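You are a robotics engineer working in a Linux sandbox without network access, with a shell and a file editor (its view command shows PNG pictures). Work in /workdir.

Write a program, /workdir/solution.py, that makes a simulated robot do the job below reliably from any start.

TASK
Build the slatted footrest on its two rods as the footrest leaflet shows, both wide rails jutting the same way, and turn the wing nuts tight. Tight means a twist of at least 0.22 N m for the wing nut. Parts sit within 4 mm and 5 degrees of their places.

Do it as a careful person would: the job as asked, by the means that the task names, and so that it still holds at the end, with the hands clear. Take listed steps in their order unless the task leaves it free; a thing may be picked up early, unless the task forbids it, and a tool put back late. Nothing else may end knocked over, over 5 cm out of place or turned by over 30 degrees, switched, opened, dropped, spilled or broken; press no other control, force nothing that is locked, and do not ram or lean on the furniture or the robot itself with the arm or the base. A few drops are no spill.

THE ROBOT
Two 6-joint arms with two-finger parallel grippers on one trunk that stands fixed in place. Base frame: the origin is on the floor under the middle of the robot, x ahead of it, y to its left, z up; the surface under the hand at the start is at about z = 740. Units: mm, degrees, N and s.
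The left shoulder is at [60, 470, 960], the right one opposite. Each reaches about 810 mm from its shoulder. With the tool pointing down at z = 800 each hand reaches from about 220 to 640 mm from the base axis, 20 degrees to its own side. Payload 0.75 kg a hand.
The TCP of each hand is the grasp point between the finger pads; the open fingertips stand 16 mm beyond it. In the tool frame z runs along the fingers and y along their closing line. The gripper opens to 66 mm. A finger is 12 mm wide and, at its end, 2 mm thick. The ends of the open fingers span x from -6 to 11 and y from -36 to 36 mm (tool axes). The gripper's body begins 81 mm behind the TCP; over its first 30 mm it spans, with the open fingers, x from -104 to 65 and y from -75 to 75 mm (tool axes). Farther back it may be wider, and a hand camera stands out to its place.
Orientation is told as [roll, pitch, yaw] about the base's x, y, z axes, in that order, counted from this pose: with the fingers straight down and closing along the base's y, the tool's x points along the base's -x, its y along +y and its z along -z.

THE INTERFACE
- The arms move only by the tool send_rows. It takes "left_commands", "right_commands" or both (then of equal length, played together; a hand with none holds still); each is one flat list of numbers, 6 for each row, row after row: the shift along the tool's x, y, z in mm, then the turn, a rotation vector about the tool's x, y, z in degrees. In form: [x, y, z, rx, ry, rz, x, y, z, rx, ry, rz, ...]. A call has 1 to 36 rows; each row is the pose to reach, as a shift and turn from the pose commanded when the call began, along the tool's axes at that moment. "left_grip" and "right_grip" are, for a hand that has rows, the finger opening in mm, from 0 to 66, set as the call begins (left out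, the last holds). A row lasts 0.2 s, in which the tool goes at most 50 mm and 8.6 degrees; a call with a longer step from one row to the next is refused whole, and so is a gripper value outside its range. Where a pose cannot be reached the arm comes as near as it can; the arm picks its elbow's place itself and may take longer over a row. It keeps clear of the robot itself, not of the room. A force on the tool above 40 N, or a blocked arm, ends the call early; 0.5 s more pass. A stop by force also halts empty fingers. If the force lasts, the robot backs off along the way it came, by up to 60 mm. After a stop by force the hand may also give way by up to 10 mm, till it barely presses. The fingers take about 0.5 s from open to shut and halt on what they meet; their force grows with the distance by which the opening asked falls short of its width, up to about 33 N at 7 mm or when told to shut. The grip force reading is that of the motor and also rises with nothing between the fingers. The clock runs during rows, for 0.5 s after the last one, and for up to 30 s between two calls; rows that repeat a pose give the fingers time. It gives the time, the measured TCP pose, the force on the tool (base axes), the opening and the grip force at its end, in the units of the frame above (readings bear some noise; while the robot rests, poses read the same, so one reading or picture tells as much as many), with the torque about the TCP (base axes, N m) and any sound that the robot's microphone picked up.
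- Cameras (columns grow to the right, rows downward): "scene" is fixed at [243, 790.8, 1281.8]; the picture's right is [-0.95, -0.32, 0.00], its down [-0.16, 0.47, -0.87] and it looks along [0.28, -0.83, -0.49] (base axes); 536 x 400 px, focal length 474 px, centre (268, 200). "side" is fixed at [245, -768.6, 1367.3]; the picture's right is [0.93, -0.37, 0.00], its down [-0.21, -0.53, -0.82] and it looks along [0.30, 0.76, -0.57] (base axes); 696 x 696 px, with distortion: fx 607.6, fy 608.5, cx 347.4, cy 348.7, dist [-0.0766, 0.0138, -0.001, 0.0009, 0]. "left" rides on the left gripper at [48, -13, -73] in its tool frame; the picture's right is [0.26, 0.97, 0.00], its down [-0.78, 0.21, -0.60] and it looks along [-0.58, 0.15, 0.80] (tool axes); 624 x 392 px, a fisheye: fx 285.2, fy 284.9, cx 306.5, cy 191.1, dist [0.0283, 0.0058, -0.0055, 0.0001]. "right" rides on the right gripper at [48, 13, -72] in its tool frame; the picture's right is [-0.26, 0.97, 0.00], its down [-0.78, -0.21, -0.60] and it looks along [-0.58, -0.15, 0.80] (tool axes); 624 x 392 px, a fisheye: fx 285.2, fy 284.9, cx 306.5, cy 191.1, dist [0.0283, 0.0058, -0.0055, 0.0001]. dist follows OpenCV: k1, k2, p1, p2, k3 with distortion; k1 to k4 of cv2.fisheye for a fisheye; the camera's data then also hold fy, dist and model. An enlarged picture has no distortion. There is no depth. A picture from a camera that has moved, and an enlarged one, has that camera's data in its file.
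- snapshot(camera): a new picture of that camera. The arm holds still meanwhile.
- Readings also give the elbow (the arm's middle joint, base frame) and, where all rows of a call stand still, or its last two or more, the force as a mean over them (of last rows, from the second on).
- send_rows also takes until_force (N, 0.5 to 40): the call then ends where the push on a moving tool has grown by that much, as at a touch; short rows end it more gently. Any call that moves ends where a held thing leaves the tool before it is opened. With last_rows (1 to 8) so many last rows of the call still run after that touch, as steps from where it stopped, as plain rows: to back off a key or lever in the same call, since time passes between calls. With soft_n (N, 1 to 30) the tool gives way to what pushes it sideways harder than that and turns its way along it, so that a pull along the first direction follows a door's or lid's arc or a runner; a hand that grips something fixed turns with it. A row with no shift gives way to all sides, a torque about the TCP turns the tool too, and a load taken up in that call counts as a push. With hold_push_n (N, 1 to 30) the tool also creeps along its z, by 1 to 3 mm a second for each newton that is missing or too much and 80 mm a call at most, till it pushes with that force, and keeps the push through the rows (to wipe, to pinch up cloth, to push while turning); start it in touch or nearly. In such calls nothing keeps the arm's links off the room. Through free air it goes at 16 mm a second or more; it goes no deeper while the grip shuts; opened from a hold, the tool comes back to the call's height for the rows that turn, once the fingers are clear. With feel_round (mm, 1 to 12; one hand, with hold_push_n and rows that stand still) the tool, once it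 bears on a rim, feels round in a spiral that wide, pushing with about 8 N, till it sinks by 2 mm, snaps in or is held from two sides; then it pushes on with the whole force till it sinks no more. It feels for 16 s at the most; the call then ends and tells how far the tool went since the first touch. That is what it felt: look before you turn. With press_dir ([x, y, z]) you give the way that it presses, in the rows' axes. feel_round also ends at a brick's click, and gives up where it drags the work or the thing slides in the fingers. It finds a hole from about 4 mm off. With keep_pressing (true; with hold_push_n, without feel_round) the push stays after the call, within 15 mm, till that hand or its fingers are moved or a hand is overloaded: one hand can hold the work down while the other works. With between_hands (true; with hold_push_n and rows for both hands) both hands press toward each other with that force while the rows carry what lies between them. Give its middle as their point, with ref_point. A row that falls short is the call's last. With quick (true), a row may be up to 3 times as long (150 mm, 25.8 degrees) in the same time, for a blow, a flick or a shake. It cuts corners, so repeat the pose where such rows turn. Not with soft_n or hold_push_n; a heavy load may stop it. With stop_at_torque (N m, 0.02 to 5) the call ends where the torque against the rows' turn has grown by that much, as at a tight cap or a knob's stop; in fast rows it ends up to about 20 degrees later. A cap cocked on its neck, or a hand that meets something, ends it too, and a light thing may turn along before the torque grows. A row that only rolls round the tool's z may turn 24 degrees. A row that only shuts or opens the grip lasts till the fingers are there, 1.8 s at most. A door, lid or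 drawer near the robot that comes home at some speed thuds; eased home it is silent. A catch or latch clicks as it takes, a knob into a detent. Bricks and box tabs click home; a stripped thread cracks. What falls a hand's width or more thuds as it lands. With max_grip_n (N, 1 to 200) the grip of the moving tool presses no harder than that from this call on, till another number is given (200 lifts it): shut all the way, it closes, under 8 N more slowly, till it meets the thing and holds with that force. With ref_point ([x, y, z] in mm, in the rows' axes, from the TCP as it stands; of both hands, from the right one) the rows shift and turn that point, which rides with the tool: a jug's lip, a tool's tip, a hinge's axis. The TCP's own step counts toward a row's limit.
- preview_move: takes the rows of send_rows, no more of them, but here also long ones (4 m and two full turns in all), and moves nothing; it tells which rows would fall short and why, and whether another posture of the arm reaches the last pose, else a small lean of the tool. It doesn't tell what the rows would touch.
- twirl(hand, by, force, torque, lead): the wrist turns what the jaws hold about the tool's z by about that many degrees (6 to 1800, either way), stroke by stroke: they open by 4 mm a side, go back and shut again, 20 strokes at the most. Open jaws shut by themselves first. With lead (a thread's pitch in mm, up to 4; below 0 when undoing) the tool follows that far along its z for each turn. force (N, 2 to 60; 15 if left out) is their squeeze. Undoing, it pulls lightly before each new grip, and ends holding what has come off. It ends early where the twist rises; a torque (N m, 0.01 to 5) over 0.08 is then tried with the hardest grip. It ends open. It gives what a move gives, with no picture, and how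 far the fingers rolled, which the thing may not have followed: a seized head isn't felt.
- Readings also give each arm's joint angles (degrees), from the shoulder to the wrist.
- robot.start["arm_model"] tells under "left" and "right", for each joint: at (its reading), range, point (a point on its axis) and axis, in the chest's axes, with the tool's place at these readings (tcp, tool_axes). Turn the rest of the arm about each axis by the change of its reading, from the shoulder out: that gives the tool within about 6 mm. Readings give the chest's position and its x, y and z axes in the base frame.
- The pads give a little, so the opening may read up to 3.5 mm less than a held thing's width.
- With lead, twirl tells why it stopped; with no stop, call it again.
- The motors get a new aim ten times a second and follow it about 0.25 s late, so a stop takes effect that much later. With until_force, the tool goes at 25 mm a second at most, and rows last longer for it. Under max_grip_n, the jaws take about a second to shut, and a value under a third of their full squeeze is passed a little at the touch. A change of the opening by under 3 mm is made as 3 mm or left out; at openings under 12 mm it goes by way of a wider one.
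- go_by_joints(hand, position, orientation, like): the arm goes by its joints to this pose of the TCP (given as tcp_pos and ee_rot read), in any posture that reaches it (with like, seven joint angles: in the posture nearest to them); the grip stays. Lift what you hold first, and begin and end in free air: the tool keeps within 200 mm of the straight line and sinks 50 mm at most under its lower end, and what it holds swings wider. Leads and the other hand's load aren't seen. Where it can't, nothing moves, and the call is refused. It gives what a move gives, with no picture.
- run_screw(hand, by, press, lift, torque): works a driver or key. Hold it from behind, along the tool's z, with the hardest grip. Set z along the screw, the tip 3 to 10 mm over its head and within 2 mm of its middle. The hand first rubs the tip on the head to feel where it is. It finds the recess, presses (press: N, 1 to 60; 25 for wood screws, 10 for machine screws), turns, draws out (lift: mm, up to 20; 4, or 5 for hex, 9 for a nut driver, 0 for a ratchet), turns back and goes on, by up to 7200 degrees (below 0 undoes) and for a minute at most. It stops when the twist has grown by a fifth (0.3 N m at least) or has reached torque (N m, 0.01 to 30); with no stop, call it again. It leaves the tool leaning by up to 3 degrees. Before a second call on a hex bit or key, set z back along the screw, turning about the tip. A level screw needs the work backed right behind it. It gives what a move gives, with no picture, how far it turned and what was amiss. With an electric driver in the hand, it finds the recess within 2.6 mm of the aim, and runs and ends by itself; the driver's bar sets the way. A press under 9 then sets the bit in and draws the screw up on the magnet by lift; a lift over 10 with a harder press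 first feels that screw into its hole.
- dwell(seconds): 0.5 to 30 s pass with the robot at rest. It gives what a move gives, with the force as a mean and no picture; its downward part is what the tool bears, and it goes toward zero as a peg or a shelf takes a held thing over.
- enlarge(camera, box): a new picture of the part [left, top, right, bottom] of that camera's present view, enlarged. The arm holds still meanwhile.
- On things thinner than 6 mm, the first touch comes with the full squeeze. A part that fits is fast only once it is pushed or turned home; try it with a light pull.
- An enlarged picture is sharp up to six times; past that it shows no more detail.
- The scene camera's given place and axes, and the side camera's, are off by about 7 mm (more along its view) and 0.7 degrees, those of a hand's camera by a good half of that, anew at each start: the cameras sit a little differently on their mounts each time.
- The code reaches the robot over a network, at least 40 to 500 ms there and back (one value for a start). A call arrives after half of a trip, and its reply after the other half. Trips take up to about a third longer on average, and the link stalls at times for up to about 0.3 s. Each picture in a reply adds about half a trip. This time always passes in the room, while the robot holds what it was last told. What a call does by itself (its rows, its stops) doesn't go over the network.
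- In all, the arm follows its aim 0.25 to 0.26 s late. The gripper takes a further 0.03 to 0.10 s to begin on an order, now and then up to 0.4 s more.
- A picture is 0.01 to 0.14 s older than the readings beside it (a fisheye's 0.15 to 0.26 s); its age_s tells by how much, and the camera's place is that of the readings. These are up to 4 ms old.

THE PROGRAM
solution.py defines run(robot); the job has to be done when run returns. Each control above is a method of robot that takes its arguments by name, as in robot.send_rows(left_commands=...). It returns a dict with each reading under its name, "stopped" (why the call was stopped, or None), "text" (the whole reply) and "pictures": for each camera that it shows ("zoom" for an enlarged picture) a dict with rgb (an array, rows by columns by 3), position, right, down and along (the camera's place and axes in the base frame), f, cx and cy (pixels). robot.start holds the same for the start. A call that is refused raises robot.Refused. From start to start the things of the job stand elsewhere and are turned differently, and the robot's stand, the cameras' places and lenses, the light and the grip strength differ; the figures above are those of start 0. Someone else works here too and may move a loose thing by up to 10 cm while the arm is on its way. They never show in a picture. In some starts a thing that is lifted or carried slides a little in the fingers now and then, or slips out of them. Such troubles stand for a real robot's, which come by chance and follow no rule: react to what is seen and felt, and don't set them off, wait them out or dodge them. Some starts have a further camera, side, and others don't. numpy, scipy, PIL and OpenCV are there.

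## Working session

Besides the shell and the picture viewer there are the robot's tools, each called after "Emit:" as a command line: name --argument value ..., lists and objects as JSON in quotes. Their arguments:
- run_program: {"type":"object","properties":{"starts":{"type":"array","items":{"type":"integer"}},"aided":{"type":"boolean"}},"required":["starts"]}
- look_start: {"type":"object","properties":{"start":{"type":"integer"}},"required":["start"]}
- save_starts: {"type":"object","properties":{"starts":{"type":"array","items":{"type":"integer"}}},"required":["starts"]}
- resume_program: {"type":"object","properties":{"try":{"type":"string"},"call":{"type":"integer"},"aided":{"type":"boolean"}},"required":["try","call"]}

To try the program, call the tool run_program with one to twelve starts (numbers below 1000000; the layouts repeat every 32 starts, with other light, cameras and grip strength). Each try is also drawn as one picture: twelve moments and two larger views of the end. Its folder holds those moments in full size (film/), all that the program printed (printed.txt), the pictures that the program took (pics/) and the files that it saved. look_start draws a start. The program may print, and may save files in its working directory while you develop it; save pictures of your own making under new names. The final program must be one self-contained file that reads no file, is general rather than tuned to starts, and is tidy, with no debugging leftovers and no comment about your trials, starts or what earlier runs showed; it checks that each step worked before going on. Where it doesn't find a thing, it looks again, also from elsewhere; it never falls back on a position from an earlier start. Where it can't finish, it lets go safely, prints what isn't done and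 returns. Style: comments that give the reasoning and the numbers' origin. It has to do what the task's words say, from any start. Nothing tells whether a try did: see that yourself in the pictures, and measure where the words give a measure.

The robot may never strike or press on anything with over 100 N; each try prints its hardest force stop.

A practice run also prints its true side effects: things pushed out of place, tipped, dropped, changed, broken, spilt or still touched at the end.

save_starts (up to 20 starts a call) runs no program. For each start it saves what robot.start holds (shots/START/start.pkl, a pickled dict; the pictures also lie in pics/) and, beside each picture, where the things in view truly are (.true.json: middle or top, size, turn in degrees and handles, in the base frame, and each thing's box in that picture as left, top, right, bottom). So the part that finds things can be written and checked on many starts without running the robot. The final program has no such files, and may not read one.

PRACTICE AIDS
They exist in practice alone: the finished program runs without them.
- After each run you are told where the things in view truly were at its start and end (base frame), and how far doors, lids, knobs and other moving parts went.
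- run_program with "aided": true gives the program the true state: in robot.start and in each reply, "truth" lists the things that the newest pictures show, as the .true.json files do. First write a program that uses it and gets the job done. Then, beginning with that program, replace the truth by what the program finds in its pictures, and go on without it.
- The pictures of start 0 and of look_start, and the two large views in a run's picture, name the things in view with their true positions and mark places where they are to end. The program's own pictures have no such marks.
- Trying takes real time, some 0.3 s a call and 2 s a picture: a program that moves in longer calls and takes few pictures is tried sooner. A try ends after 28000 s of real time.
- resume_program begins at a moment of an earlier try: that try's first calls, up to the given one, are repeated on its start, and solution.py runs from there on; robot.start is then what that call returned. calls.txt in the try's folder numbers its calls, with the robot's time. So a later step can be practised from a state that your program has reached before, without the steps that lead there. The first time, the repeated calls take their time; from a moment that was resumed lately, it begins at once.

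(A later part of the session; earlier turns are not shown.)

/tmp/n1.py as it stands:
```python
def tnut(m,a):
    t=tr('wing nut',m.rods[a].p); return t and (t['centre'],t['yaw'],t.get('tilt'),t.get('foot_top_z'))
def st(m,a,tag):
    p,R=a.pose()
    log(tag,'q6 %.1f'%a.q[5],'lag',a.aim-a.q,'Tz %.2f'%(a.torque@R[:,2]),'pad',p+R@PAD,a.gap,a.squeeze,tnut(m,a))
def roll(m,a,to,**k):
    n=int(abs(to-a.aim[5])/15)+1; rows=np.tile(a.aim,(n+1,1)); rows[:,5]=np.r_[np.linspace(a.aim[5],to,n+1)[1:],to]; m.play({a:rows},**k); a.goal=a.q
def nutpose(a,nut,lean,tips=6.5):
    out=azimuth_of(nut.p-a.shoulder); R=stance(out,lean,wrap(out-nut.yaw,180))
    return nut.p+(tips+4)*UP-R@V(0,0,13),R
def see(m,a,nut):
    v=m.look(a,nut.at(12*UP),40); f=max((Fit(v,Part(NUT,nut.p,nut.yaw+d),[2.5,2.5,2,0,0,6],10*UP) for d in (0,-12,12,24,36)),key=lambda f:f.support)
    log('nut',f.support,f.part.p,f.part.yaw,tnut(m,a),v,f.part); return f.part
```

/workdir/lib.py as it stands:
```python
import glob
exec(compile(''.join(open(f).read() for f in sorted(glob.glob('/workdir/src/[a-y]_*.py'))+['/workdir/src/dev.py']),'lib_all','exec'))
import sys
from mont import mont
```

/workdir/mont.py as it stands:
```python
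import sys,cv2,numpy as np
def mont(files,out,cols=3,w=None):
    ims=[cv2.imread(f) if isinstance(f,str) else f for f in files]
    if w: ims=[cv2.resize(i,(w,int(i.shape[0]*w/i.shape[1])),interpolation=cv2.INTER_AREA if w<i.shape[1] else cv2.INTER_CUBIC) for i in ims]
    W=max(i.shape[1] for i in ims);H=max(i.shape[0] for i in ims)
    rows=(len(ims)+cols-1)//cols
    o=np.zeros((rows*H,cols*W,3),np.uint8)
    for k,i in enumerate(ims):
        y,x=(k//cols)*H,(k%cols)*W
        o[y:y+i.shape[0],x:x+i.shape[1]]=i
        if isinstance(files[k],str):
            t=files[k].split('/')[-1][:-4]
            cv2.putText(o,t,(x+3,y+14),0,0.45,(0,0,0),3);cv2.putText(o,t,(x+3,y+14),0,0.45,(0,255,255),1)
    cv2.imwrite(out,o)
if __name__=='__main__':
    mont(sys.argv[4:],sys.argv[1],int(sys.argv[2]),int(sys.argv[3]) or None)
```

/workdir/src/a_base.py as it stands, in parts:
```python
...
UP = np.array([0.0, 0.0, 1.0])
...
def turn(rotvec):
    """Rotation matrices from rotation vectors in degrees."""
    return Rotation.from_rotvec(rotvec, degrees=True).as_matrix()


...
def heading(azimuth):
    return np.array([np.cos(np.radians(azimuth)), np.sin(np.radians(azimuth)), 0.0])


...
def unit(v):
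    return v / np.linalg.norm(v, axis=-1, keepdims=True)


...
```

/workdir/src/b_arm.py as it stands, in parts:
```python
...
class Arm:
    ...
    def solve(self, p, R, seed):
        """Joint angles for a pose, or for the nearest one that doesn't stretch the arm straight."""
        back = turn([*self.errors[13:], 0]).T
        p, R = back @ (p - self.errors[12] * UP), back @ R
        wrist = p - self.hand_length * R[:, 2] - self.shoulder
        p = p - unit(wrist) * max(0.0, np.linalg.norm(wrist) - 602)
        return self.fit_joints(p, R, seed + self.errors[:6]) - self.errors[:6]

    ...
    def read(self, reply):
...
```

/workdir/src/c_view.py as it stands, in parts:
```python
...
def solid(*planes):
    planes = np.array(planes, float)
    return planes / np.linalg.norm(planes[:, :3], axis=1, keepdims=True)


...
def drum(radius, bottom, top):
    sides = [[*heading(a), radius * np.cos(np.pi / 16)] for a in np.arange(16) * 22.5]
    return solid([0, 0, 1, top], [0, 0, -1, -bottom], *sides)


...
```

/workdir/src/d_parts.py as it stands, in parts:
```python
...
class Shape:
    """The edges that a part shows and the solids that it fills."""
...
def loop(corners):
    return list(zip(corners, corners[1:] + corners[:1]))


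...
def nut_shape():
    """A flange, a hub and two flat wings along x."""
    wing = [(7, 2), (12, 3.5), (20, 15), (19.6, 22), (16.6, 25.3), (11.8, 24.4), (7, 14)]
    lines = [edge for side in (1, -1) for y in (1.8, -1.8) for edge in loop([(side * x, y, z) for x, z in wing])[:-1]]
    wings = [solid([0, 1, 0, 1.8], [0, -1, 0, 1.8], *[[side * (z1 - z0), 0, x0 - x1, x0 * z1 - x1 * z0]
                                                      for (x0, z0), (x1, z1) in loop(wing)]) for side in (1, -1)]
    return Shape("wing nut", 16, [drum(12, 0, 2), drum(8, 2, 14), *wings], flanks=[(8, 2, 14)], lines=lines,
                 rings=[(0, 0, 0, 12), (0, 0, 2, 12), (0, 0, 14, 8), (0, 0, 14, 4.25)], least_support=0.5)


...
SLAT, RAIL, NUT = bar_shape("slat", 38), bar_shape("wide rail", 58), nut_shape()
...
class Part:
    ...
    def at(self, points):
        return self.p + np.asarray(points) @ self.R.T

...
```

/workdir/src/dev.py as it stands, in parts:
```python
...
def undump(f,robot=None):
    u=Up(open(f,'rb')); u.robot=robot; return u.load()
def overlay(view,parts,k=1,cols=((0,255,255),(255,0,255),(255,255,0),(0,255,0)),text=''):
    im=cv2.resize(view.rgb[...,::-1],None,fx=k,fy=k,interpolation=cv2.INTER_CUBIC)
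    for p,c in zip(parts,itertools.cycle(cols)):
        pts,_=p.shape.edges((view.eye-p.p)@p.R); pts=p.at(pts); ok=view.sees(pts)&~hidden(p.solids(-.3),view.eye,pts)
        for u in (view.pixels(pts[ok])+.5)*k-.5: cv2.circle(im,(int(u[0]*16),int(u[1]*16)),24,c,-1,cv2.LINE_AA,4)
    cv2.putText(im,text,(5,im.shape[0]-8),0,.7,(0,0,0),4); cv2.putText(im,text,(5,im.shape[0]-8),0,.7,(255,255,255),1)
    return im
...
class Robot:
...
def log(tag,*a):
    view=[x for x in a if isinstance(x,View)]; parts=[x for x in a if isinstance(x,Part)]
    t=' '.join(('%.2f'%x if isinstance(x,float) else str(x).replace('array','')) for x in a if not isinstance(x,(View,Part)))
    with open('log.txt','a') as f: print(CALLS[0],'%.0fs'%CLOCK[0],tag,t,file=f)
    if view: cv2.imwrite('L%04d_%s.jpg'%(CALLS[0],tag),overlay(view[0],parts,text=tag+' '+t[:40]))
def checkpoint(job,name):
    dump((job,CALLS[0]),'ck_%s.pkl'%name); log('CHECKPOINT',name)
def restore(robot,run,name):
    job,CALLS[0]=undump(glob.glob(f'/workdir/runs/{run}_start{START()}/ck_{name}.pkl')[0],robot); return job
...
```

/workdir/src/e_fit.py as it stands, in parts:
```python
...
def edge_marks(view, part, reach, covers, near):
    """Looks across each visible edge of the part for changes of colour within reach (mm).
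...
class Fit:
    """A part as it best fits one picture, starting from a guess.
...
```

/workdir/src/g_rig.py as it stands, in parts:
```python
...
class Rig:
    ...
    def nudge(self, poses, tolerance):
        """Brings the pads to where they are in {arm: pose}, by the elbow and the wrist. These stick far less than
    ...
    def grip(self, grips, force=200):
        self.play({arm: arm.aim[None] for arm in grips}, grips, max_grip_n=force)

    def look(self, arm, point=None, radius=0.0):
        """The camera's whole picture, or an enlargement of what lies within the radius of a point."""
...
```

View /workdir/v/a.png

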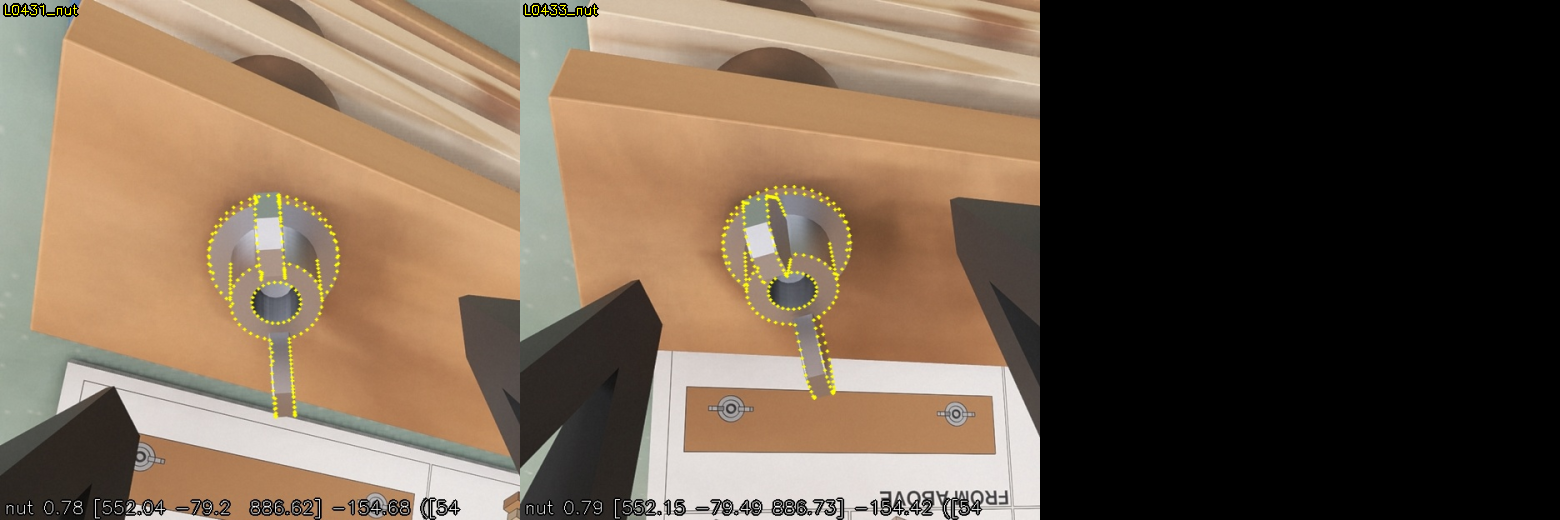

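```bash
cd /workdir && cat > t14.py <<'E'
from lib import *
m,nut,vs=undump('runs/027_start0/nutviews.pkl')
def mk(x):
    ft,hr,hh,br,t,fr,ft0=x[:7]; wing=[tuple(w) for w in x[7:].reshape(-1,2)]
    lines = [edge for side in (1, -1) for y in (t, -t) for edge in loop([(side * a, y, z) for a, z in wing])[:-1]]
    wings = [solid([0, 1, 0, t], [0, -1, 0, t], *[[side * (z1 - z0), 0, x0 - x1, x0 * z1 - x1 * z0] for (x0, z0), (x1, z1) in loop(wing)]) for side in (1, -1)]
    s=Shape("n",16,[drum(fr,0,ft),drum(hr,ft,hh),*wings],lines=lines,rings=[(0,0,0,fr)])
    P,W=[],[]
    for z,r in((0,fr),(ft,fr),(ft0,hr),(hh,hr),(hh,br)):
        for a in np.arange(0,360,6): P.append(z*UP+r*heading(a)); W.append(heading(a+90))
    for a,b in np.array(lines,float):
        for u in np.arange(.1,1,.16): P.append(a+u*(b-a)); W.append(unit(b-a))
    s.points,s.ways=np.array(P),np.array(W); return s
x=np.r_[2,8,14,4.25,1.8,12,2,np.ravel([(7, 2), (12, 3.5), (20, 15), (19.6, 22), (16.6, 25.3), (11.8, 24.4), (7, 14)])]; x00=x.copy()
parts=[]
for v in vs:
    f=Fit(v,Part(NUT,[552,-79.3,886.7],-154.6),[2,2,2,0,0,2],10*UP); f=Fit(v,f.part,[2,2,2,0,0,2],10*UP); parts.append(f.part); print(f.support,f.part.p,f.part.yaw)
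for it in range(10):
    sh=mk(x); D=[(mk(x+.01*e).points-sh.points)/.01 for e in np.eye(len(x))]; n=len(x); H=np.zeros((n+4*len(vs),)*2); g=np.zeros(len(H))
    for i,(v,p) in enumerate(zip(vs,parts)):
        p.shape=sh; pts,ac,pl,w,step=edge_marks(v,p,1.0,[],lambda q:np.ones(len(q),bool))
        idx=np.linalg.norm(p.at(sh.points)[None]-pts[:,None],axis=2).argmin(1); width=.4 if it<5 else .2
        pull=w*np.exp(-.5*(pl/width)**2); pull/=pull.sum(1,keepdims=True)+.3
        J=np.zeros((len(pts),len(H))); J[:,:n]=np.array([((d[idx]@p.R.T)*ac).sum(1) for d in D]).T; J[:,n+4*i:n+4*i+3]=ac; J[:,n+4*i+3]=np.radians(np.cross(pts-p.p,ac)[:,2])
        H+=J.T@(J*pull.sum(1,keepdims=True)); g+=J.T@(pull*pl).sum(1)
    pr=np.r_[np.full(n,.05),np.full(4*len(vs),1e-3)]; pr[5]=1e4
    d=np.linalg.solve(H+np.diag(pr),g); x=x+d[:n]
    for i,p in enumerate(parts): p.p=p.p+d[n+4*i:n+4*i+3]; p.R=turn([0,0,d[n+4*i+3]])@p.R
print(x); 
for p in parts: print(p.p,p.yaw)
mont([overlay(v,[p],k=2)[100:-100,250:-250] for v,p in zip(vs,parts)][1:7],'v/a.png',3,530)
E
python3 t14.py
```

```text
0.777282263420607 [552.04 -79.11 886.64] -150.76272933028957
0.8020590321642135 [552.09 -79.82 887.5 ] -156.65346937905616
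0.6878517966212577 [552.38 -77.96 885.31] -153.64558200920789
0.726395936800898 [553.64 -78.55 886.21] -153.68420172645537
0.851761232679311 [550.93 -79.92 888.42] -153.1458687980138
0.8077093758745945 [551.28 -79.96 888.25] -154.01096871835608
0.7593528397018557 [551.98 -79.19 886.57] -154.67413121635846
[ 2.07  8.01 13.05  4.25  1.92 12.    2.08  7.18  1.58 12.87  5.02 19.67 13.8  19.65 20.66 16.68 23.7  11.94 22.75  7.09 13.95]
[551.22 -79.52 888.37] -150.79619604421077
[550.5  -79.64 889.16] -156.35711403949435
[551.54 -79.83 888.15] -153.806284566982
[551.28 -79.89 888.3 ] -153.46558048671
[550.82 -79.92 888.43] -153.17697379938556
[551.25 -79.99 888.24] -153.7126205532532
[551.46 -79.43 888.11] -154.67397578191571
```

View /workdir/v/a.png

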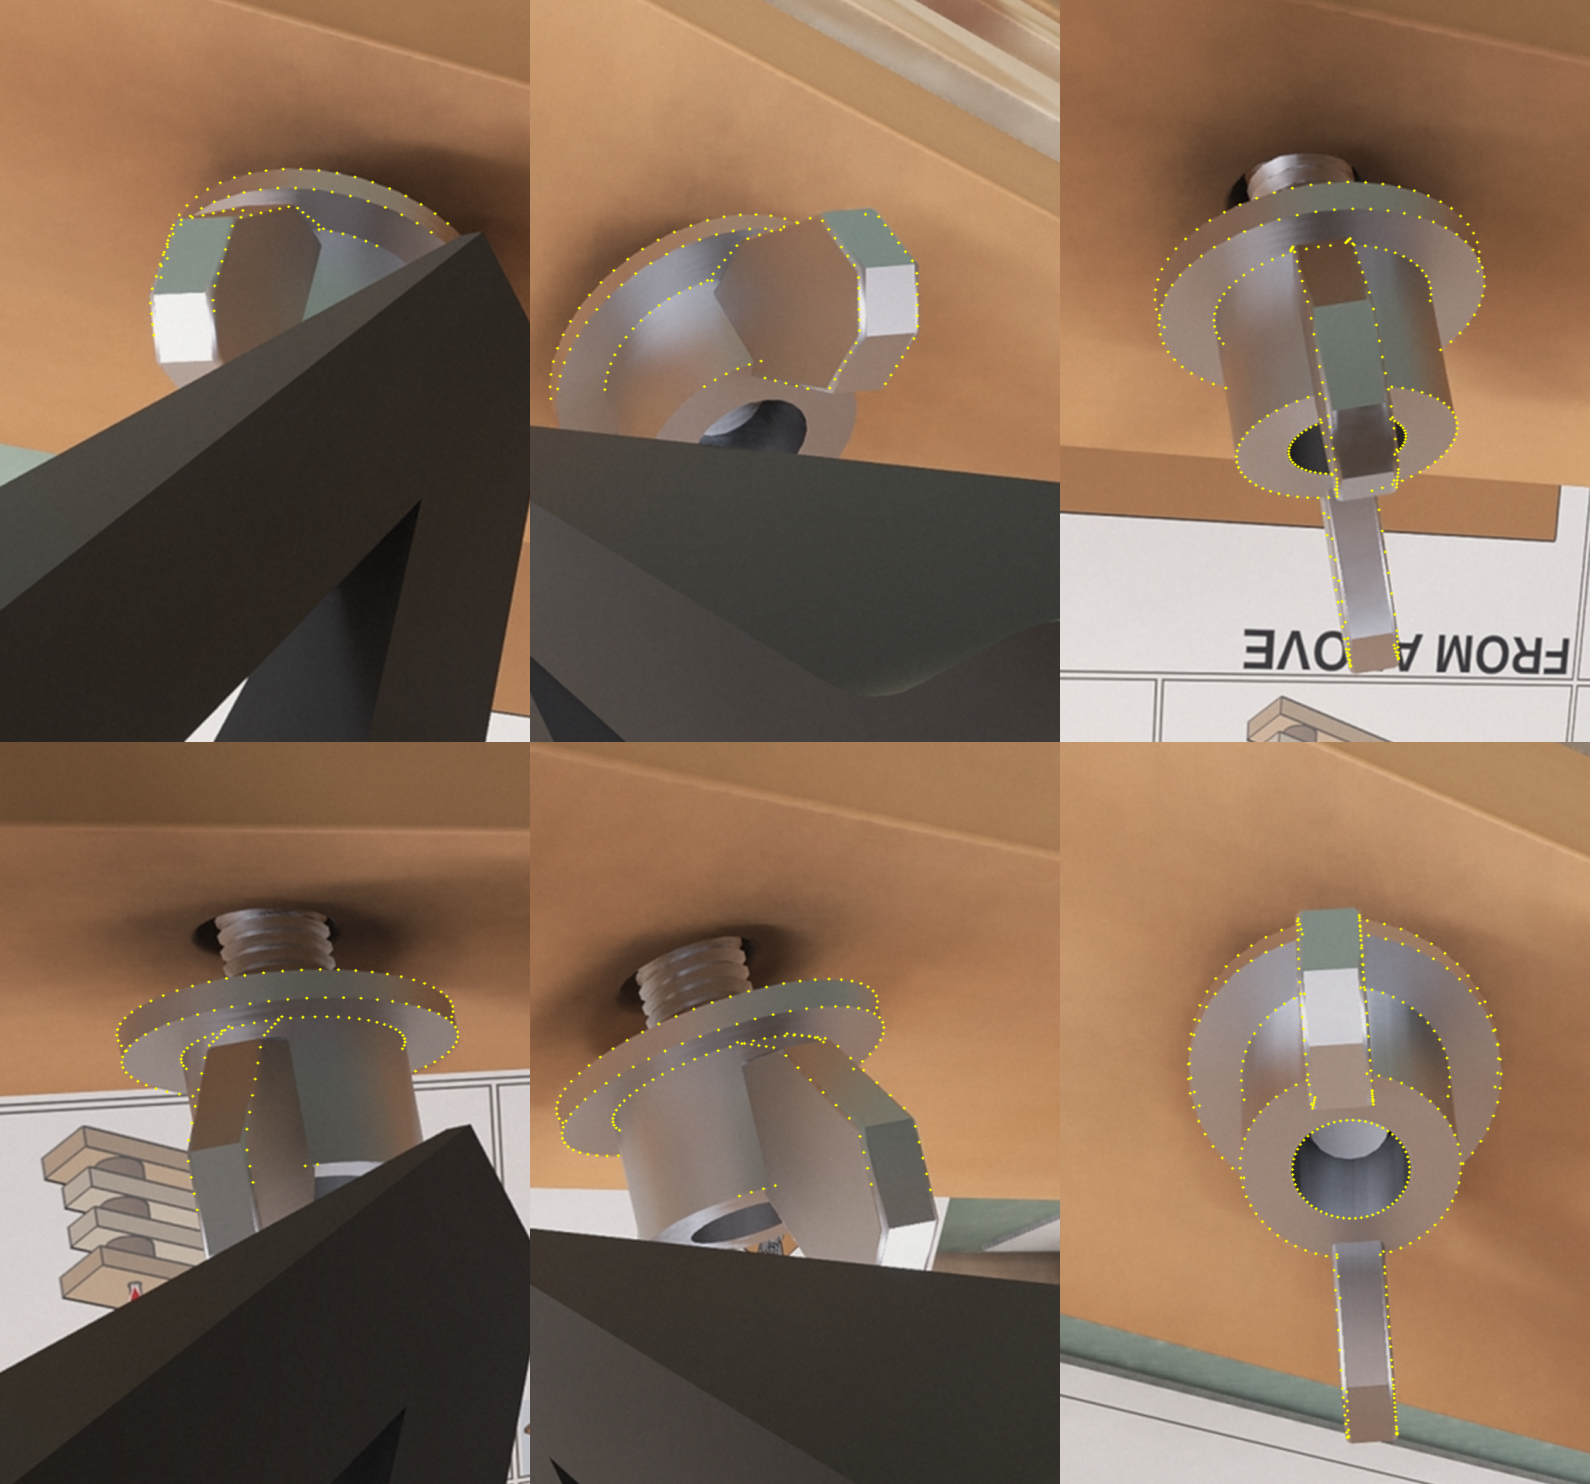

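```bash
cd /workdir && python3 - <<'E'
s=open('src/d_parts.py').read()
s=s.replace("wing = [(7, 2), (12, 3.5), (20, 15), (19.6, 22), (16.6, 25.3), (11.8, 24.4), (7, 14)]","wing = [(7.5, 3), (13, 5), (19.7, 13.8), (19.7, 20.7), (16.7, 23.7), (12, 22.8), (7, 13.5)]")
s=s.replace("1.8, -1.8","1.9, -1.9").replace("0, 1.8]","0, 1.9]").replace("drum(8, 2, 14)","drum(8, 2, 13)").replace("flanks=[(8, 2, 14)]","flanks=[(8, 2, 13)]")
s=s.replace("(0, 0, 14, 8), (0, 0, 14, 4.25)], least_support=0.5)","(0, 0, 13, 8), (0, 0, 13, 4.25)], least_support=0.5)")
open('src/d_parts.py','w').write(s)
E
grep -n -A9 "def nut_shape" src/d_parts.py | tail -n 7
cat /tmp/n1.py - <<'E' | ./mk.sh
def run(robot):
    m=restore(Robot(robot),'027','R'); L,R=m.arms; a=R; nut=m.nut
    try:
        for k,force in enumerate((20,14,10,14,14,14,14,14,14,14,14,14,14,14,14,14)):
            nut=see(m,a,nut); pose=nutpose(a,nut,13); m.nudge({a:pose},1.2); m.grip({a:0},force); st(m,a,'gripped %d'%force); q0=a.q[5]
            for to in np.linspace(q0,min(q0+180,172),5)[1:]:
                try: roll(m,a,to)
                except Trouble as t: log('Trouble',str(t))
                m.look(a); st(m,a,'roll')
                if a.aim[5]-a.q[5]>3.5: break
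            nut=Part(NUT,nut.p,nut.yaw-(a.q[5]-q0))
            if a.aim[5]-a.q[5]>3.5: m.nut=nut; checkpoint(m,'seated'); break
            m.grip({a:56}); roll(m,a,a.q[5]-180)
    except Trouble as t: print('Trouble',t); log('Trouble',str(t))
E
```

```text
63-    lines = [edge for side in (1, -1) for y in (1.9, -1.9) for edge in loop([(side * x, y, z) for x, z in wing])[:-1]]
64-    wings = [solid([0, 1, 0, 1.9], [0, -1, 0, 1.9], *[[side * (z1 - z0), 0, x0 - x1, x0 * z1 - x1 * z0]
65-                                                      for (x0, z0), (x1, z1) in loop(wing)]) for side in (1, -1)]
66-    return Shape("wing nut", 16, [drum(12, 0, 2), drum(8, 2, 13), *wings], flanks=[(8, 2, 13)], lines=lines,
67-                 rings=[(0, 0, 0, 12), (0, 0, 2, 12), (0, 0, 13, 8), (0, 0, 13, 4.25)], least_support=0.5)
68-
69-
```

Emit:
resume_program --try "027_start0" --call 432 --aided true

```text
start 0: the program ran to its end; ended at 1349 s after 236 calls; force stops 0; side effects: foot rail is still touched; foot nut2 is still touched; picture: runs/028_start0/film.png
truly, at the start (base frame, mm): round spacer middle [457.0, 208.0, 750.0], turned 80.0 degrees; round spacer middle [542.0, 327.0, 750.0], turned 96.0 degrees; footrest slat middle [517.0, -174.0, 750.0], turned 177.0 degrees; round spacer middle [650.0, 166.0, 750.0], turned 105.0 degrees; round spacer middle [537.0, 258.0, 750.0], turned 115.0 degrees; footrest slat middle [679.0, -246.0, 750.0], turned -177.0 degrees; round spacer middle [678.0, 258.0, 750.0], turned 101.0 degrees; round spacer middle [664.0, 348.0, 750.0], turned 115.0 degrees; wide beech rail middle [593.0, -362.0, 750.0], turned -178.0 degrees; wing nut middle [349.0, 209.0, 752.0], turned 120.0 degrees; wing nut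 middle [468.0, 355.0, 752.0], turned 92.0 degrees; rail with two rods middle [557.0, 30.0, 817.0], turned -90.0 degrees; locking peg middle [469.0, 526.0, 760.0], turned 90.0 degrees; peg rest middle [472.0, 550.0, 750.0], turned -90.0 degrees; locking peg middle [469.0, 574.0, 760.0], turned 90.0 degrees
truly, at the end (base frame, mm): round spacer middle [555.0, -81.0, 780.0], turned 64.0 degrees; round spacer middle [579.0, 139.0, 856.0], turned 80.0 degrees; footrest slat middle [561.0, 29.0, 799.0], turned -90.0 degrees; round spacer middle [555.0, 140.0, 780.0], turned 122.0 degrees; round spacer middle [567.0, 139.0, 818.0], turned 81.0 degrees; footrest slat middle [573.0, 29.0, 837.0], turned -90.0 degrees; round spacer middle [567.0, -80.0, 818.0], turned 41.0 degrees; round spacer middle [578.0, -80.0, 856.0], turned 59.0 degrees; wide beech rail middle [594.0, 29.0, 872.0], turned -90.0 degrees; wing nut middle [590.0, -80.0, 897.0], turned -107.0 degrees; wing nut middle [325.0, 378.0, 949.0], turned -179.0 degrees; rail with two rods middle [578.0, 30.0, 822.0], turned -90.0 degrees; locking peg middle [469.0, 526.0, 760.0], turned 90.0 degrees; peg rest middle [472.0, 550.0, 750.0], turned -90.0 degrees; locking peg middle [469.0, 574.0, 760.0], turned 90.0 degrees; footrest leaflet middle [813.0, 93.0, 873.0], turned -90.0 degrees
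```

```bash
cd /workdir && grep -v nudge runs/028_start0/log.txt | cut -c1-190 | sed 's/\.0,/,/g;s/  */ /g' | head -n 70
```

```text
433 0s nut 0.89 [551.54 -79.38 888.35] -159.98 ([546, -80, 899.0], -160, 0, [887, 911.0])
437 923s gripped 20 q6 9.7 lag [ 0.08 -1.11 -0.7 0.1 0.12 0.14] Tz -0.02 pad [551.08 -80.46 902.42] 15.10 19.90 ([546, -80, 899.0], -160, 0, [887, 911.0])
439 925s roll q6 49.6 lag [ 0.09 -1.08 -0.77 0.12 0.09 0.65] Tz -0.11 pad [550.99 -80.86 902.32] 16.00 21.30 ([546, -80, 899.0], 159, 0, [887, 911.0])
441 928s roll q6 90.6 lag [ 0.09 -1.51 0.11 0.12 -0.62 0.21] Tz -0.01 pad [550.83 -80.93 902.39] 16.00 21.90 ([546, -80, 899.0], 113, 0, [887, 911.0])
443 930s roll q6 130.8 lag [ 0.09 -1.25 -0.46 -0. -0.23 0.57] Tz -0.05 pad [550.32 -80.7 902.08] 15.10 19.30 ([546, -80, 899.0], 65, 0, [887, 911.0])
445 933s roll q6 171.4 lag [ 0.09 -1.05 -0.93 0. 0.19 0.6 ] Tz -0.03 pad [550.45 -80.66 901.7 ] 14.30 18.70 ([546, -80, 899.0], 22, 0, [887, 911.0])
448 938s nut 0.91 [551.34 -79.44 887.67] 22.28 ([546, -80, 899.0], 22, 0, [887, 911.0])
449 942s gripped 14 q6 -8.2 lag [ 0.07 -1.05 -0.61 0.08 -0.07 0.14] Tz 0.01 pad [550.68 -80.46 903.52] 14.30 12.10 ([546, -80, 899.0], 22, 0, [887, 911.0])
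451 944s roll q6 35.9 lag [ 0.05 -0.9 -1.02 0.13 0.27 0.87] Tz -0.10 pad [550.69 -80.45 902.92] 15.00 14.30 ([546, -80, 898.0], -20, 0, [886, 911.0])
453 946s roll q6 81.1 lag [ 0.04 -0.94 -0.93 0.11 0.17 0.67] Tz -0.06 pad [550.47 -80.46 902.92] 15.50 16.00 ([546, -80, 898.0], -66, 0, [886, 910.0])
455 949s roll q6 126.2 lag [ 0.03 -1.09 -0.6 -0. -0.17 0.59] Tz -0.06 pad [549.92 -80.28 902.99] 15.00 14.60 ([546, -80, 898.0], -113, 0, [886, 910.0])
457 951s roll q6 171.4 lag [ 0.1 -0.96 -0.93 -0.01 0.39 0.42] Tz -0.03 pad [551.07 -80.12 902.93] 14.30 12.50 ([546, -80, 898.0], -158, 0, [886, 910.0])
460 958s nut 0.89 [551.15 -79.41 887.42] -158.10 ([546, -80, 898.0], -158, 0, [886, 910.0])
464 971s gripped 10 q6 -8.5 lag [ 0.06 -1.25 -1.33 -0.04 0.33 0.1 ] Tz 0.01 pad [549.84 -81.16 901.48] 14.50 9.00 ([546, -80, 898.0], -158, 0, [886, 910.0])
466 973s roll q6 35.8 lag [-0.04 -1.28 -1.11 0.09 0.2 0.71] Tz -0.11 pad [549.64 -80.57 902.31] 15.00 10.50 ([546, -80, 898.0], 161, 0, [886, 910.0])
468 975s roll q6 80.7 lag [-0.04 -1.28 -1.04 -0.14 0.13 0.81] Tz -0.06 pad [549.12 -80.05 902.68] 15.30 11.50 ([546, -80, 898.0], 117, 0, [886, 910.0])
470 978s roll q6 125.7 lag [-0.04 -1.28 -0.92 -0.1 0.18 0.84] Tz -0.09 pad [549.63 -79.83 903.5 ] 15.00 10.60 ([545, -80, 898.0], 70, 0, [886, 910.0])
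472 980s roll q6 171.0 lag [ 0.07 -1.27 -0.61 -0.12 0.05 0.54] Tz -0.06 pad [550.65 -80.32 905.31] 14.50 8.50 ([546, -80, 897.0], 24, 0, [885, 909.0])
475 986s nut 0.91 [551.27 -79.54 886.55] 24.65 ([546, -80, 897.0], 25, 0, [885, 909.0])
476 990s gripped 14 q6 -8.5 lag [-0.39 -1.13 -0.09 -0.13 0.07 -0.03] Tz 0.01 pad [549.11 -75.1 909.99] 0.00 19.30 ([547, -81, 897.0], 37, 0, [885, 909.0])
478 992s roll q6 36.3 lag [ 0.2 -0.76 -0.81 -0.01 0.35 0.21] Tz -0.01 pad [552.65 -81.08 909.99] 0.00 19.70 ([547, -81, 897.0], 37, 0, [885, 909.0])
480 995s roll q6 81.0 lag [ 0.17 -0.73 -0.92 -0.12 0.21 0.5 ] Tz -0.02 pad [551.51 -81.09 909.47] 0.00 19.40 ([547, -81, 897.0], 37, 0, [885, 909.0])
482 997s roll q6 125.9 lag [ 0.16 -0.7 -1.08 -0.22 0.43 0.59] Tz 0.02 pad [551.39 -80.58 908.97] 0.00 19.70 ([547, -81, 897.0], 36, 0, [885, 909.0])
484 1000s roll q6 170.8 lag [-0.05 -0.63 -1.39 -0.14 0.77 0.72] Tz -0.04 pad [550.3 -78.84 908.17] 0.00 19.60 ([547, -81, 897.0], 36, 0, [885, 909.0])
487 1006s nut 0.63 [551.48 -79.76 887.16] -118.89 ([547, -80, 898.0], 74, 0, [886, 910.0])
492 1022s gripped 14 q6 -9.1 lag [ 0.05 -1.1 -1.49 0.01 0.73 0.01] Tz -0.02 pad [550.83 -80.86 900.98] 14.30 11.90 ([547, -80, 898.0], 66, 0, [886, 910.0])
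494 1023s roll q6 35.0 lag [-0.02 -1.22 -0.94 0.02 0.09 0.91] Tz -0.06 pad [549.99 -80.7 902.46] 14.80 14.00 ([546, -80, 897.0], 25, 0, [885, 909.0])
496 1026s roll q6 80.1 lag [ 0.04 -1.26 -0.8 -0.09 0.09 0.78] Tz -0.05 pad [550.48 -80.69 902.85] 15.10 14.70 ([546, -80, 897.0], -21, 0, [885, 909.0])
498 1028s roll q6 125.2 lag [ 0.01 -1.28 -0.7 -0. 0.09 0.69] Tz -0.03 pad [550.58 -80.49 903.16] 14.60 13.00 ([546, -80, 897.0], -67, 0, [885, 909.0])
500 1031s roll q6 170.4 lag [ 0.03 -1.14 -1.01 0.01 0.46 0.52] Tz -0.04 pad [551. -80.35 903.18] 14.30 12.20 ([546, -80, 897.0], -112, 0, [885, 909.0])
503 1037s nut 0.87 [551.15 -79.77 886.36] 68.07 ([546, -80, 897.0], -112, 0, [885, 909.0])
508 1053s gripped 14 q6 -9.5 lag [ 0.1 -1.26 -1.1 -0.12 0.37 0.2 ] Tz 0.00 pad [551.35 -79.88 908. ] 14.10 12.20 ([546, -80, 897.0], -112, 0, [885, 909.0])
510 1056s Trouble a move was stopped (stopped in row 4 (right hand): the held thing left the tool; the commanded pose is now the measured one)
511 1056s roll q6 35.3 lag [ 0. -1.47 -0.65 0.07 0.05 0. ] Tz 0.01 pad [556.34 -85.54 910.46] 0.00 8.10 ([546, -79, 897.0], -129, 0, [885, 909.0])
513 1059s roll q6 80.2 lag [-0.03 -1.48 -0.4 0.03 -0. 0.28] Tz -0.00 pad [556.52 -84.83 911.87] 0.00 7.70 ([546, -79, 897.0], -129, 0, [885, 909.0])
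515 1061s roll q6 125.1 lag [-0. -1.4 -0.91 -0.06 0.28 0.37] Tz -0.05 pad [555.92 -85.21 909.85] 0.00 7.60 ([546, -79, 897.0], -129, 0, [885, 909.0])
517 1063s roll q6 169.9 lag [ 0.01 -1.34 -1.28 -0.05 0.6 0.61] Tz -0.02 pad [555.93 -85.3 908.55] 0.00 7.50 ([546, -79, 897.0], -129, 0, [885, 909.0])
520 1069s nut 0.87 [551.62 -78.27 886.25] -122.92 ([546, -79, 897.0], -123, 0, [885, 909.0])
523 1079s gripped 14 q6 -9.7 lag [-0.06 -1.32 -0.61 0.01 -0.31 -0.06] Tz -0.00 pad [549.67 -78.82 902.27] 15.00 12.30 ([545, -79, 897.0], -123, 1, [885, 909.0])
525 1081s roll q6 34.5 lag [ 0.06 -1.29 -0.7 0.23 0.1 0.78] Tz -0.15 pad [551.93 -79.81 902.43] 15.00 12.90 ([546, -79, 897.0], -157, 0, [885, 909.0])
527 1084s roll q6 79.5 lag [ 0.15 -1.22 -0.83 0.16 -0.02 0.77] Tz -0.08 pad [551.71 -80.94 902.2 ] 15.30 13.70 ([546, -79, 897.0], 157, 0, [885, 909.0])
529 1086s roll q6 124.9 lag [ 0.13 -1.19 -0.82 0.12 -0.14 0.38] Tz -0.07 pad [551.19 -80.94 902.48] 15.00 12.70 ([547, -79, 896.0], 113, 0, [884, 909.0])
531 1089s roll q6 169.7 lag [ 0.11 -1.24 -0.64 0.25 0.06 0.56] Tz -0.09 pad [552.3 -80.34 903.23] 14.30 12.50 ([548, -79, 897.0], 69, 0, [884, 909.0])
534 1094s nut 0.87 [552.17 -78.57 885.59] 69.06 ([547, -79, 896.0], 69, 0, [884, 908.0])
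536 1101s gripped 14 q6 -9.4 lag [ 0.03 -1.42 -0.66 0.02 -0.03 0.08] Tz -0.03 pad [551.62 -79.59 900.33] 14.30 12.70 ([547, -79, 896.0], 67, 0, [884, 908.0])
538 1103s roll q6 34.7 lag [ 0.04 -1.43 -0.63 0.01 -0.01 0.93] Tz -0.09 pad [551.8 -79.6 900.43] 15.10 15.40 ([547, -79, 896.0], 24, 0, [884, 908.0])
540 1105s roll q6 80.1 lag [ 0.02 -1.42 -0.57 0.02 -0.19 0.49] Tz -0.06 pad [551.29 -79.72 900.73] 15.30 15.50 ([547, -79, 896.0], -23, 0, [884, 908.0])
542 1108s roll q6 125.2 lag [-0.02 -1.37 -0.53 0.02 -0.16 0.43] Tz -0.04 pad [551.2 -79.3 901.43] 14.80 14.20 ([547, -79, 896.0], -68, 0, [884, 908.0])
544 1110s roll q6 170.0 lag [ 0.02 -1.21 -0.81 0.03 0.25 0.63] Tz -0.04 pad [551.9 -79.18 901.96] 14.30 12.50 ([547, -79, 896.0], -112, 0, [884, 908.0])
547 1116s nut 0.88 [551.77 -78.48 885.11] -112.08 ([547, -79, 896.0], -112, 0, [884, 908.0])
549 1124s gripped 14 q6 -9.9 lag [-0.01 -1.38 -0.95 0.12 0.34 -0.03] Tz 0.04 pad [551.3 -79.27 898.75] 14.30 12.60 ([547, -79, 896.0], -112, 0, [884, 908.0])
551 1126s roll q6 34.6 lag [-0.01 -1.4 -0.66 0.08 -0.18 0.51] Tz -0.04 pad [550.57 -79.71 899.82] 15.10 15.40 ([546, -79, 896.0], -157, 0, [884, 908.0])
553 1128s roll q6 79.6 lag [ 0.05 -1.27 -0.94 0.01 0.13 0.53] Tz -0.09 pad [550.98 -79.89 899.83] 15.50 16.00 ([546, -79, 895.0], 157, 0, [883, 907.0])
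555 1131s roll q6 124.8 lag [ 0.02 -1.25 -0.87 -0.03 0.1 0.32] Tz -0.04 pad [550.78 -79.56 900.33] 14.80 13.90 ([546, -79, 895.0], 112, 0, [883, 907.0])
557 1133s roll q6 169.7 lag [ 0.03 -1.22 -0.85 -0.03 0.15 0.42] Tz -0.08 pad [550.97 -79.36 900.84] 14.30 12.00 ([546, -79, 895.0], 68, 0, [883, 907.0])
560 1139s nut 0.89 [550.97 -78.61 884.51] 68.07 ([546, -79, 895.0], 68, 0, [883, 907.0])
565 1155s gripped 14 q6 -9.6 lag [ 0.02 -1.18 -0.98 0.1 0.26 0.03] Tz -0.02 pad [550.39 -79.95 896.94] 14.50 11.70 ([546, -79, 895.0], 67, 0, [883, 907.0])
567 1157s roll q6 34.7 lag [ 0. -1.06 -1.13 0.1 0.43 0.69] Tz -0.08 pad [550.41 -79.71 897.46] 15.50 16.00 ([546, -79, 895.0], 24, 0, [883, 907.0])
569 1159s roll q6 80.0 lag [-0.02 -1.23 -0.6 0.02 -0.14 0.39] Tz -0.06 pad [549.86 -79.55 898.33] 15.60 12.80 ([546, -79, 895.0], -23, 0, [883, 907.0])
571 1162s roll q6 125.2 lag [-0.02 -1.18 -0.67 0.08 0.16 0.14] Tz -0.00 pad [550.59 -79.23 898.76] 15.00 12.60 ([546, -79, 895.0], -68, 0, [883, 907.0])
573 1165s roll q6 170.1 lag [-0.03 -1.16 -0.72 0.19 0.31 0.25] Tz -0.07 pad [550.99 -79.23 898.68] 14.30 12.20 ([546, -79, 894.0], -113, 0, [882, 906.0])
576 1171s nut 0.21 [549.42 -78.86 883.14] -74.03 ([578, -79, 899.0], -112, 12, [884, 915.0])
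581 1186s gripped 14 q6 -9.4 lag [ 0.08 -0.97 -0.74 0.11 0.01 0.08] Tz 0.02 pad [549.87 -80.8 900.12] 14.30 12.90 ([547, -79, 894.0], -114, 0, [882, 906.0])
583 1188s roll q6 34.8 lag [ 0.03 -0.94 -0.75 -0. 0.07 0.82] Tz -0.11 pad [549.46 -79.98 900.42] 14.80 14.30 ([547, -79, 894.0], -155, 0, [882, 906.0])
585 1191s roll q6 80.0 lag [-0.03 -0.96 -0.75 -0.02 0.26 0.63] Tz -0.06 pad [549.56 -79.15 900.33] 15.00 15.40 ([546, -79, 894.0], 158, 0, [882, 906.0])
587 1193s roll q6 125.2 lag [-0.06 -0.95 -0.56 -0.01 0.06 0.45] Tz -0.02 pad [549.27 -78.95 901.43] 14.50 13.50 ([545, -79, 894.0], 113, 1, [882, 906.0])
589 1196s roll q6 170.1 lag [-0.01 -0.92 -0.7 0.1 0.3 0.55] Tz -0.06 pad [550.11 -79.43 901.15] 14.30 12.30 ([545, -79, 894.0], 70, 0, [882, 906.0])
592 1202s nut 0.57 [551.32 -78.5 883.05] 89.62 ([546, -79, 894.0], 70, 0, [882, 906.0])
594 1208s gripped 14 q6 -10.0 lag [ 0.06 -1.37 -0.57 -0.02 -0.06 0.24] Tz -0.03 pad [551.01 -79.4 898.78] 14.30 12.40 ([546, -80, 894.0], 67, 0, [882, 906.0])
596 1210s roll q6 34.5 lag [ 0.02 -1.38 -0.6 0.15 -0.19 0.49] Tz -0.07 pad [550.72 -79.94 898.37] 15.10 14.90 ([546, -80, 894.0], 24, 0, [882, 906.0])
```

```bash
cd /workdir && cut -c1-190 runs/028_start0/log.txt | sed 's/\.0,/,/g;s/  */ /g' | grep -E "nudge|nut |gripped|Trouble" | sed 's/lag.*pad/pad/' | awk '{printf "%s", ($3=="nudge"? " |"$4" "$5" "$6" "$7 : "\n"$0)}' ; echo; sed -n '570,582p' runs/028_start0/calls.txt
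```

```text
433 0s nut 0.89 [551.54 -79.38 888.35] -159.98 ([546, -80, 899.0], -160, 0, [887, 911.0]) |[-0.98 -1.22 -2.71]  |[-0.25 0.02 -1.48]  |[-0.56 0.21 -2.49]  |[0.38 0.33 0.46] 
437 923s gripped 20 q6 9.7 pad [551.08 -80.46 902.42] 15.10 19.90 ([546, -80, 899.0], -160, 0, [887, 911.0])
448 938s nut 0.91 [551.34 -79.44 887.67] 22.28 ([546, -80, 899.0], 22, 0, [887, 911.0]) |[-0.34 -0.16 0.04] 
449 942s gripped 14 q6 -8.2 pad [550.68 -80.46 903.52] 14.30 12.10 ([546, -80, 899.0], 22, 0, [887, 911.0])
460 958s nut 0.89 [551.15 -79.41 887.42] -158.10 ([546, -80, 898.0], -158, 0, [886, 910.0]) |[-0.62 -0.03 -1.5 ] |[0.41 0.18 3.03]  |[-0.52 -0.34 -1.92]  |[0.51 0.28 0.03] 
464 971s gripped 10 q6 -8.5 pad [549.84 -81.16 901.48] 14.50 9.00 ([546, -80, 898.0], -158, 0, [886, 910.0])
475 986s nut 0.91 [551.27 -79.54 886.55] 24.65 ([546, -80, 897.0], 25, 0, [885, 909.0]) |[-0.11 0.82 0.63] 
476 990s gripped 14 q6 -8.5 pad [549.11 -75.1 909.99] 0.00 19.30 ([547, -81, 897.0], 37, 0, [885, 909.0])
487 1006s nut 0.63 [551.48 -79.76 887.16] -118.89 ([547, -80, 898.0], 74, 0, [886, 910.0]) |[-0.06 0.05 -7.12]  |[-0.55 0.36 1.16]  |[1.02 0.58 2.32]  |[-0.67 -0.91 -3.55] 
492 1022s gripped 14 q6 -9.1 pad [550.83 -80.86 900.98] 14.30 11.90 ([547, -80, 898.0], 66, 0, [886, 910.0])
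503 1037s nut 0.87 [551.15 -79.77 886.36] 68.07 ([546, -80, 897.0], -112, 0, [885, 909.0]) |[-0.08 -0.2 -1.42]  |[-0.25 1.05 2.89]  |[-0.26 -0.73 -3.01]  |[1.33 0.85 7.53] 
508 1053s gripped 14 q6 -9.5 pad [551.35 -79.88 908. ] 14.10 12.20 ([546, -80, 897.0], -112, 0, [885, 909.0])
510 1056s Trouble a move was stopped (stopped in row 4 (right hand): the held thing left the tool; the commanded pose is now the measured one)
520 1069s nut 0.87 [551.62 -78.27 886.25] -122.92 ([546, -79, 897.0], -123, 0, [885, 909.0]) |[ -5.01 5.79 -10.33] |[ 0.23 -0.03 -2.14] |[-0.07 0.28 0.65] 
523 1079s gripped 14 q6 -9.7 pad [549.67 -78.82 902.27] 15.00 12.30 ([545, -79, 897.0], -123, 1, [885, 909.0])
534 1094s nut 0.87 [552.17 -78.57 885.59] 69.06 ([547, -79, 896.0], 69, 0, [884, 908.0]) |[ 0.68 0.48 -1.12] |[ 0.68 0.06 -0.01]
536 1101s gripped 14 q6 -9.4 pad [551.62 -79.59 900.33] 14.30 12.70 ([547, -79, 896.0], 67, 0, [884, 908.0])
547 1116s nut 0.88 [551.77 -78.48 885.11] -112.08 ([547, -79, 896.0], -112, 0, [884, 908.0]) |[-0.84 0.04 -2.26]  |[-0.45 0.12 -0.35] 
549 1124s gripped 14 q6 -9.9 pad [551.3 -79.27 898.75] 14.30 12.60 ([547, -79, 896.0], -112, 0, [884, 908.0])
560 1139s nut 0.89 [550.97 -78.61 884.51] 68.07 ([546, -79, 895.0], 68, 0, [883, 907.0]) |[-1.55 0.19 -2.87]  |[ 0.22 -0.12 1.59] |[-0.34 0.6 -2.74]  |[ 0.06 -0.68 -1.92]
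565 1155s gripped 14 q6 -9.6 pad [550.39 -79.95 896.94] 14.50 11.70 ([546, -79, 895.0], 67, 0, [883, 907.0])
576 1171s nut 0.21 [549.42 -78.86 883.14] -74.03 ([578, -79, 899.0], -112, 12, [884, 915.0]) |[ 0.13 -3.14 -4.31] |[ 0.45 -2.12 -3.3 |[ 0.13 2.14 -2.78] |[-0.24 -0.29 3.9 ]
581 1186s gripped 14 q6 -9.4 pad [549.87 -80.8 900.12] 14.30 12.90 ([547, -79, 894.0], -114, 0, [882, 906.0])
592 1202s nut 0.57 [551.32 -78.5 883.05] 89.62 ([546, -79, 894.0], 70, 0, [882, 906.0]) |[ 1.45 1.22 -1.36] |[-0.49 0.14 -0.93] 
594 1208s gripped 14 q6 -10.0 pad [551.01 -79.4 898.78] 14.30 12.40 ([546, -80, 894.0], 67, 0, [882, 906.0])
605 1224s nut 0.60 [551.05 -78.64 882.6 ] -98.57 ([546, -79, 893.0], -110, 0, [881, 905.0]) |[-1.32 -0.06 -4.64]  |[0.36 0.47 2.11]  |[-0.15 -0.45 -2.7 ] |[-0.71 0.04 -2.33] 
610 1239s gripped 14 q6 -10.4 pad [550.49 -80.75 892.21] 21.40 12.00 ([547, -80, 893.0], -111, 0, [881, 905.0])
621 1255s nut 0.88 [551.24 -80.28 881.96] 66.02 ([546, -81, 893.0], 66, 0, [881, 905.0]) |[ 0.2 -2.02 -2.28] |[-0.22 1.48 1.91]  |[-0.32 -0.4 -1.49]  |[-0.83 -0.08 -1.21] 
626 1271s gripped 14 q6 -10.9 pad [549.38 -82.11 894.39] 14.30 12.20 ([546, -81, 893.0], 66, 0, [881, 905.0])
637 1287s nut 0.22 [552.1 -79.96 882.52] -76.28 ([589, -81, 897.0], -109, 17, [880, 913.0]) |[ 3.3 -1.41 1.12] |[ 1.61 -1.07 0.32] |[-1.19 -1.02 -2.81]  |[ 0.92 -0.07 -2.86]
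642 1303s gripped 14 q6 -11.3 pad [554.56 -81.37 900.6 ] 0.00 0.00 ([577, -81, 897.0], -108, 12, [881, 912.0])
653 1318s nut 0.23 [550.74 -79.46 882.61] 129.61 ([593, -81, 897.0], -109, 18, [880, 914.0]) |[-1.79 0.87 -0.26]  |[ 0.3 -0.43 -1.09] |[ 1.22 -0.64 1.03] |[-1.6 -0.27 -1.88] 
658 1334s gripped 14 q6 -11.5 pad [550.32 -80.25 899.94] 0.00 5.60 ([577, -81, 897.0], -109, 12, [881, 912.0])
570 1162.2 s send_rows
571 1162.6 s snapshot
572 1165.0 s send_rows
573 1165.4 s snapshot
574 1166.9 s send_rows
575 1170.6 s send_rows
576 1171.1 s enlarge
577 1174.4 s send_rows
578 1177.3 s send_rows
579 1180.2 s send_rows
580 1183.2 s send_rows
581 1186.5 s send_rows
582 1188.2 s send_rows
```

```bash
cd /workdir && python3 mont.py v/a.png 4 400 runs/028_start0/L0{475,487,503,560,576,592}_nut.jpg $(ls runs/028_start0/L06*_nut.jpg | tail -n 2)
```

```text
(no output)
```

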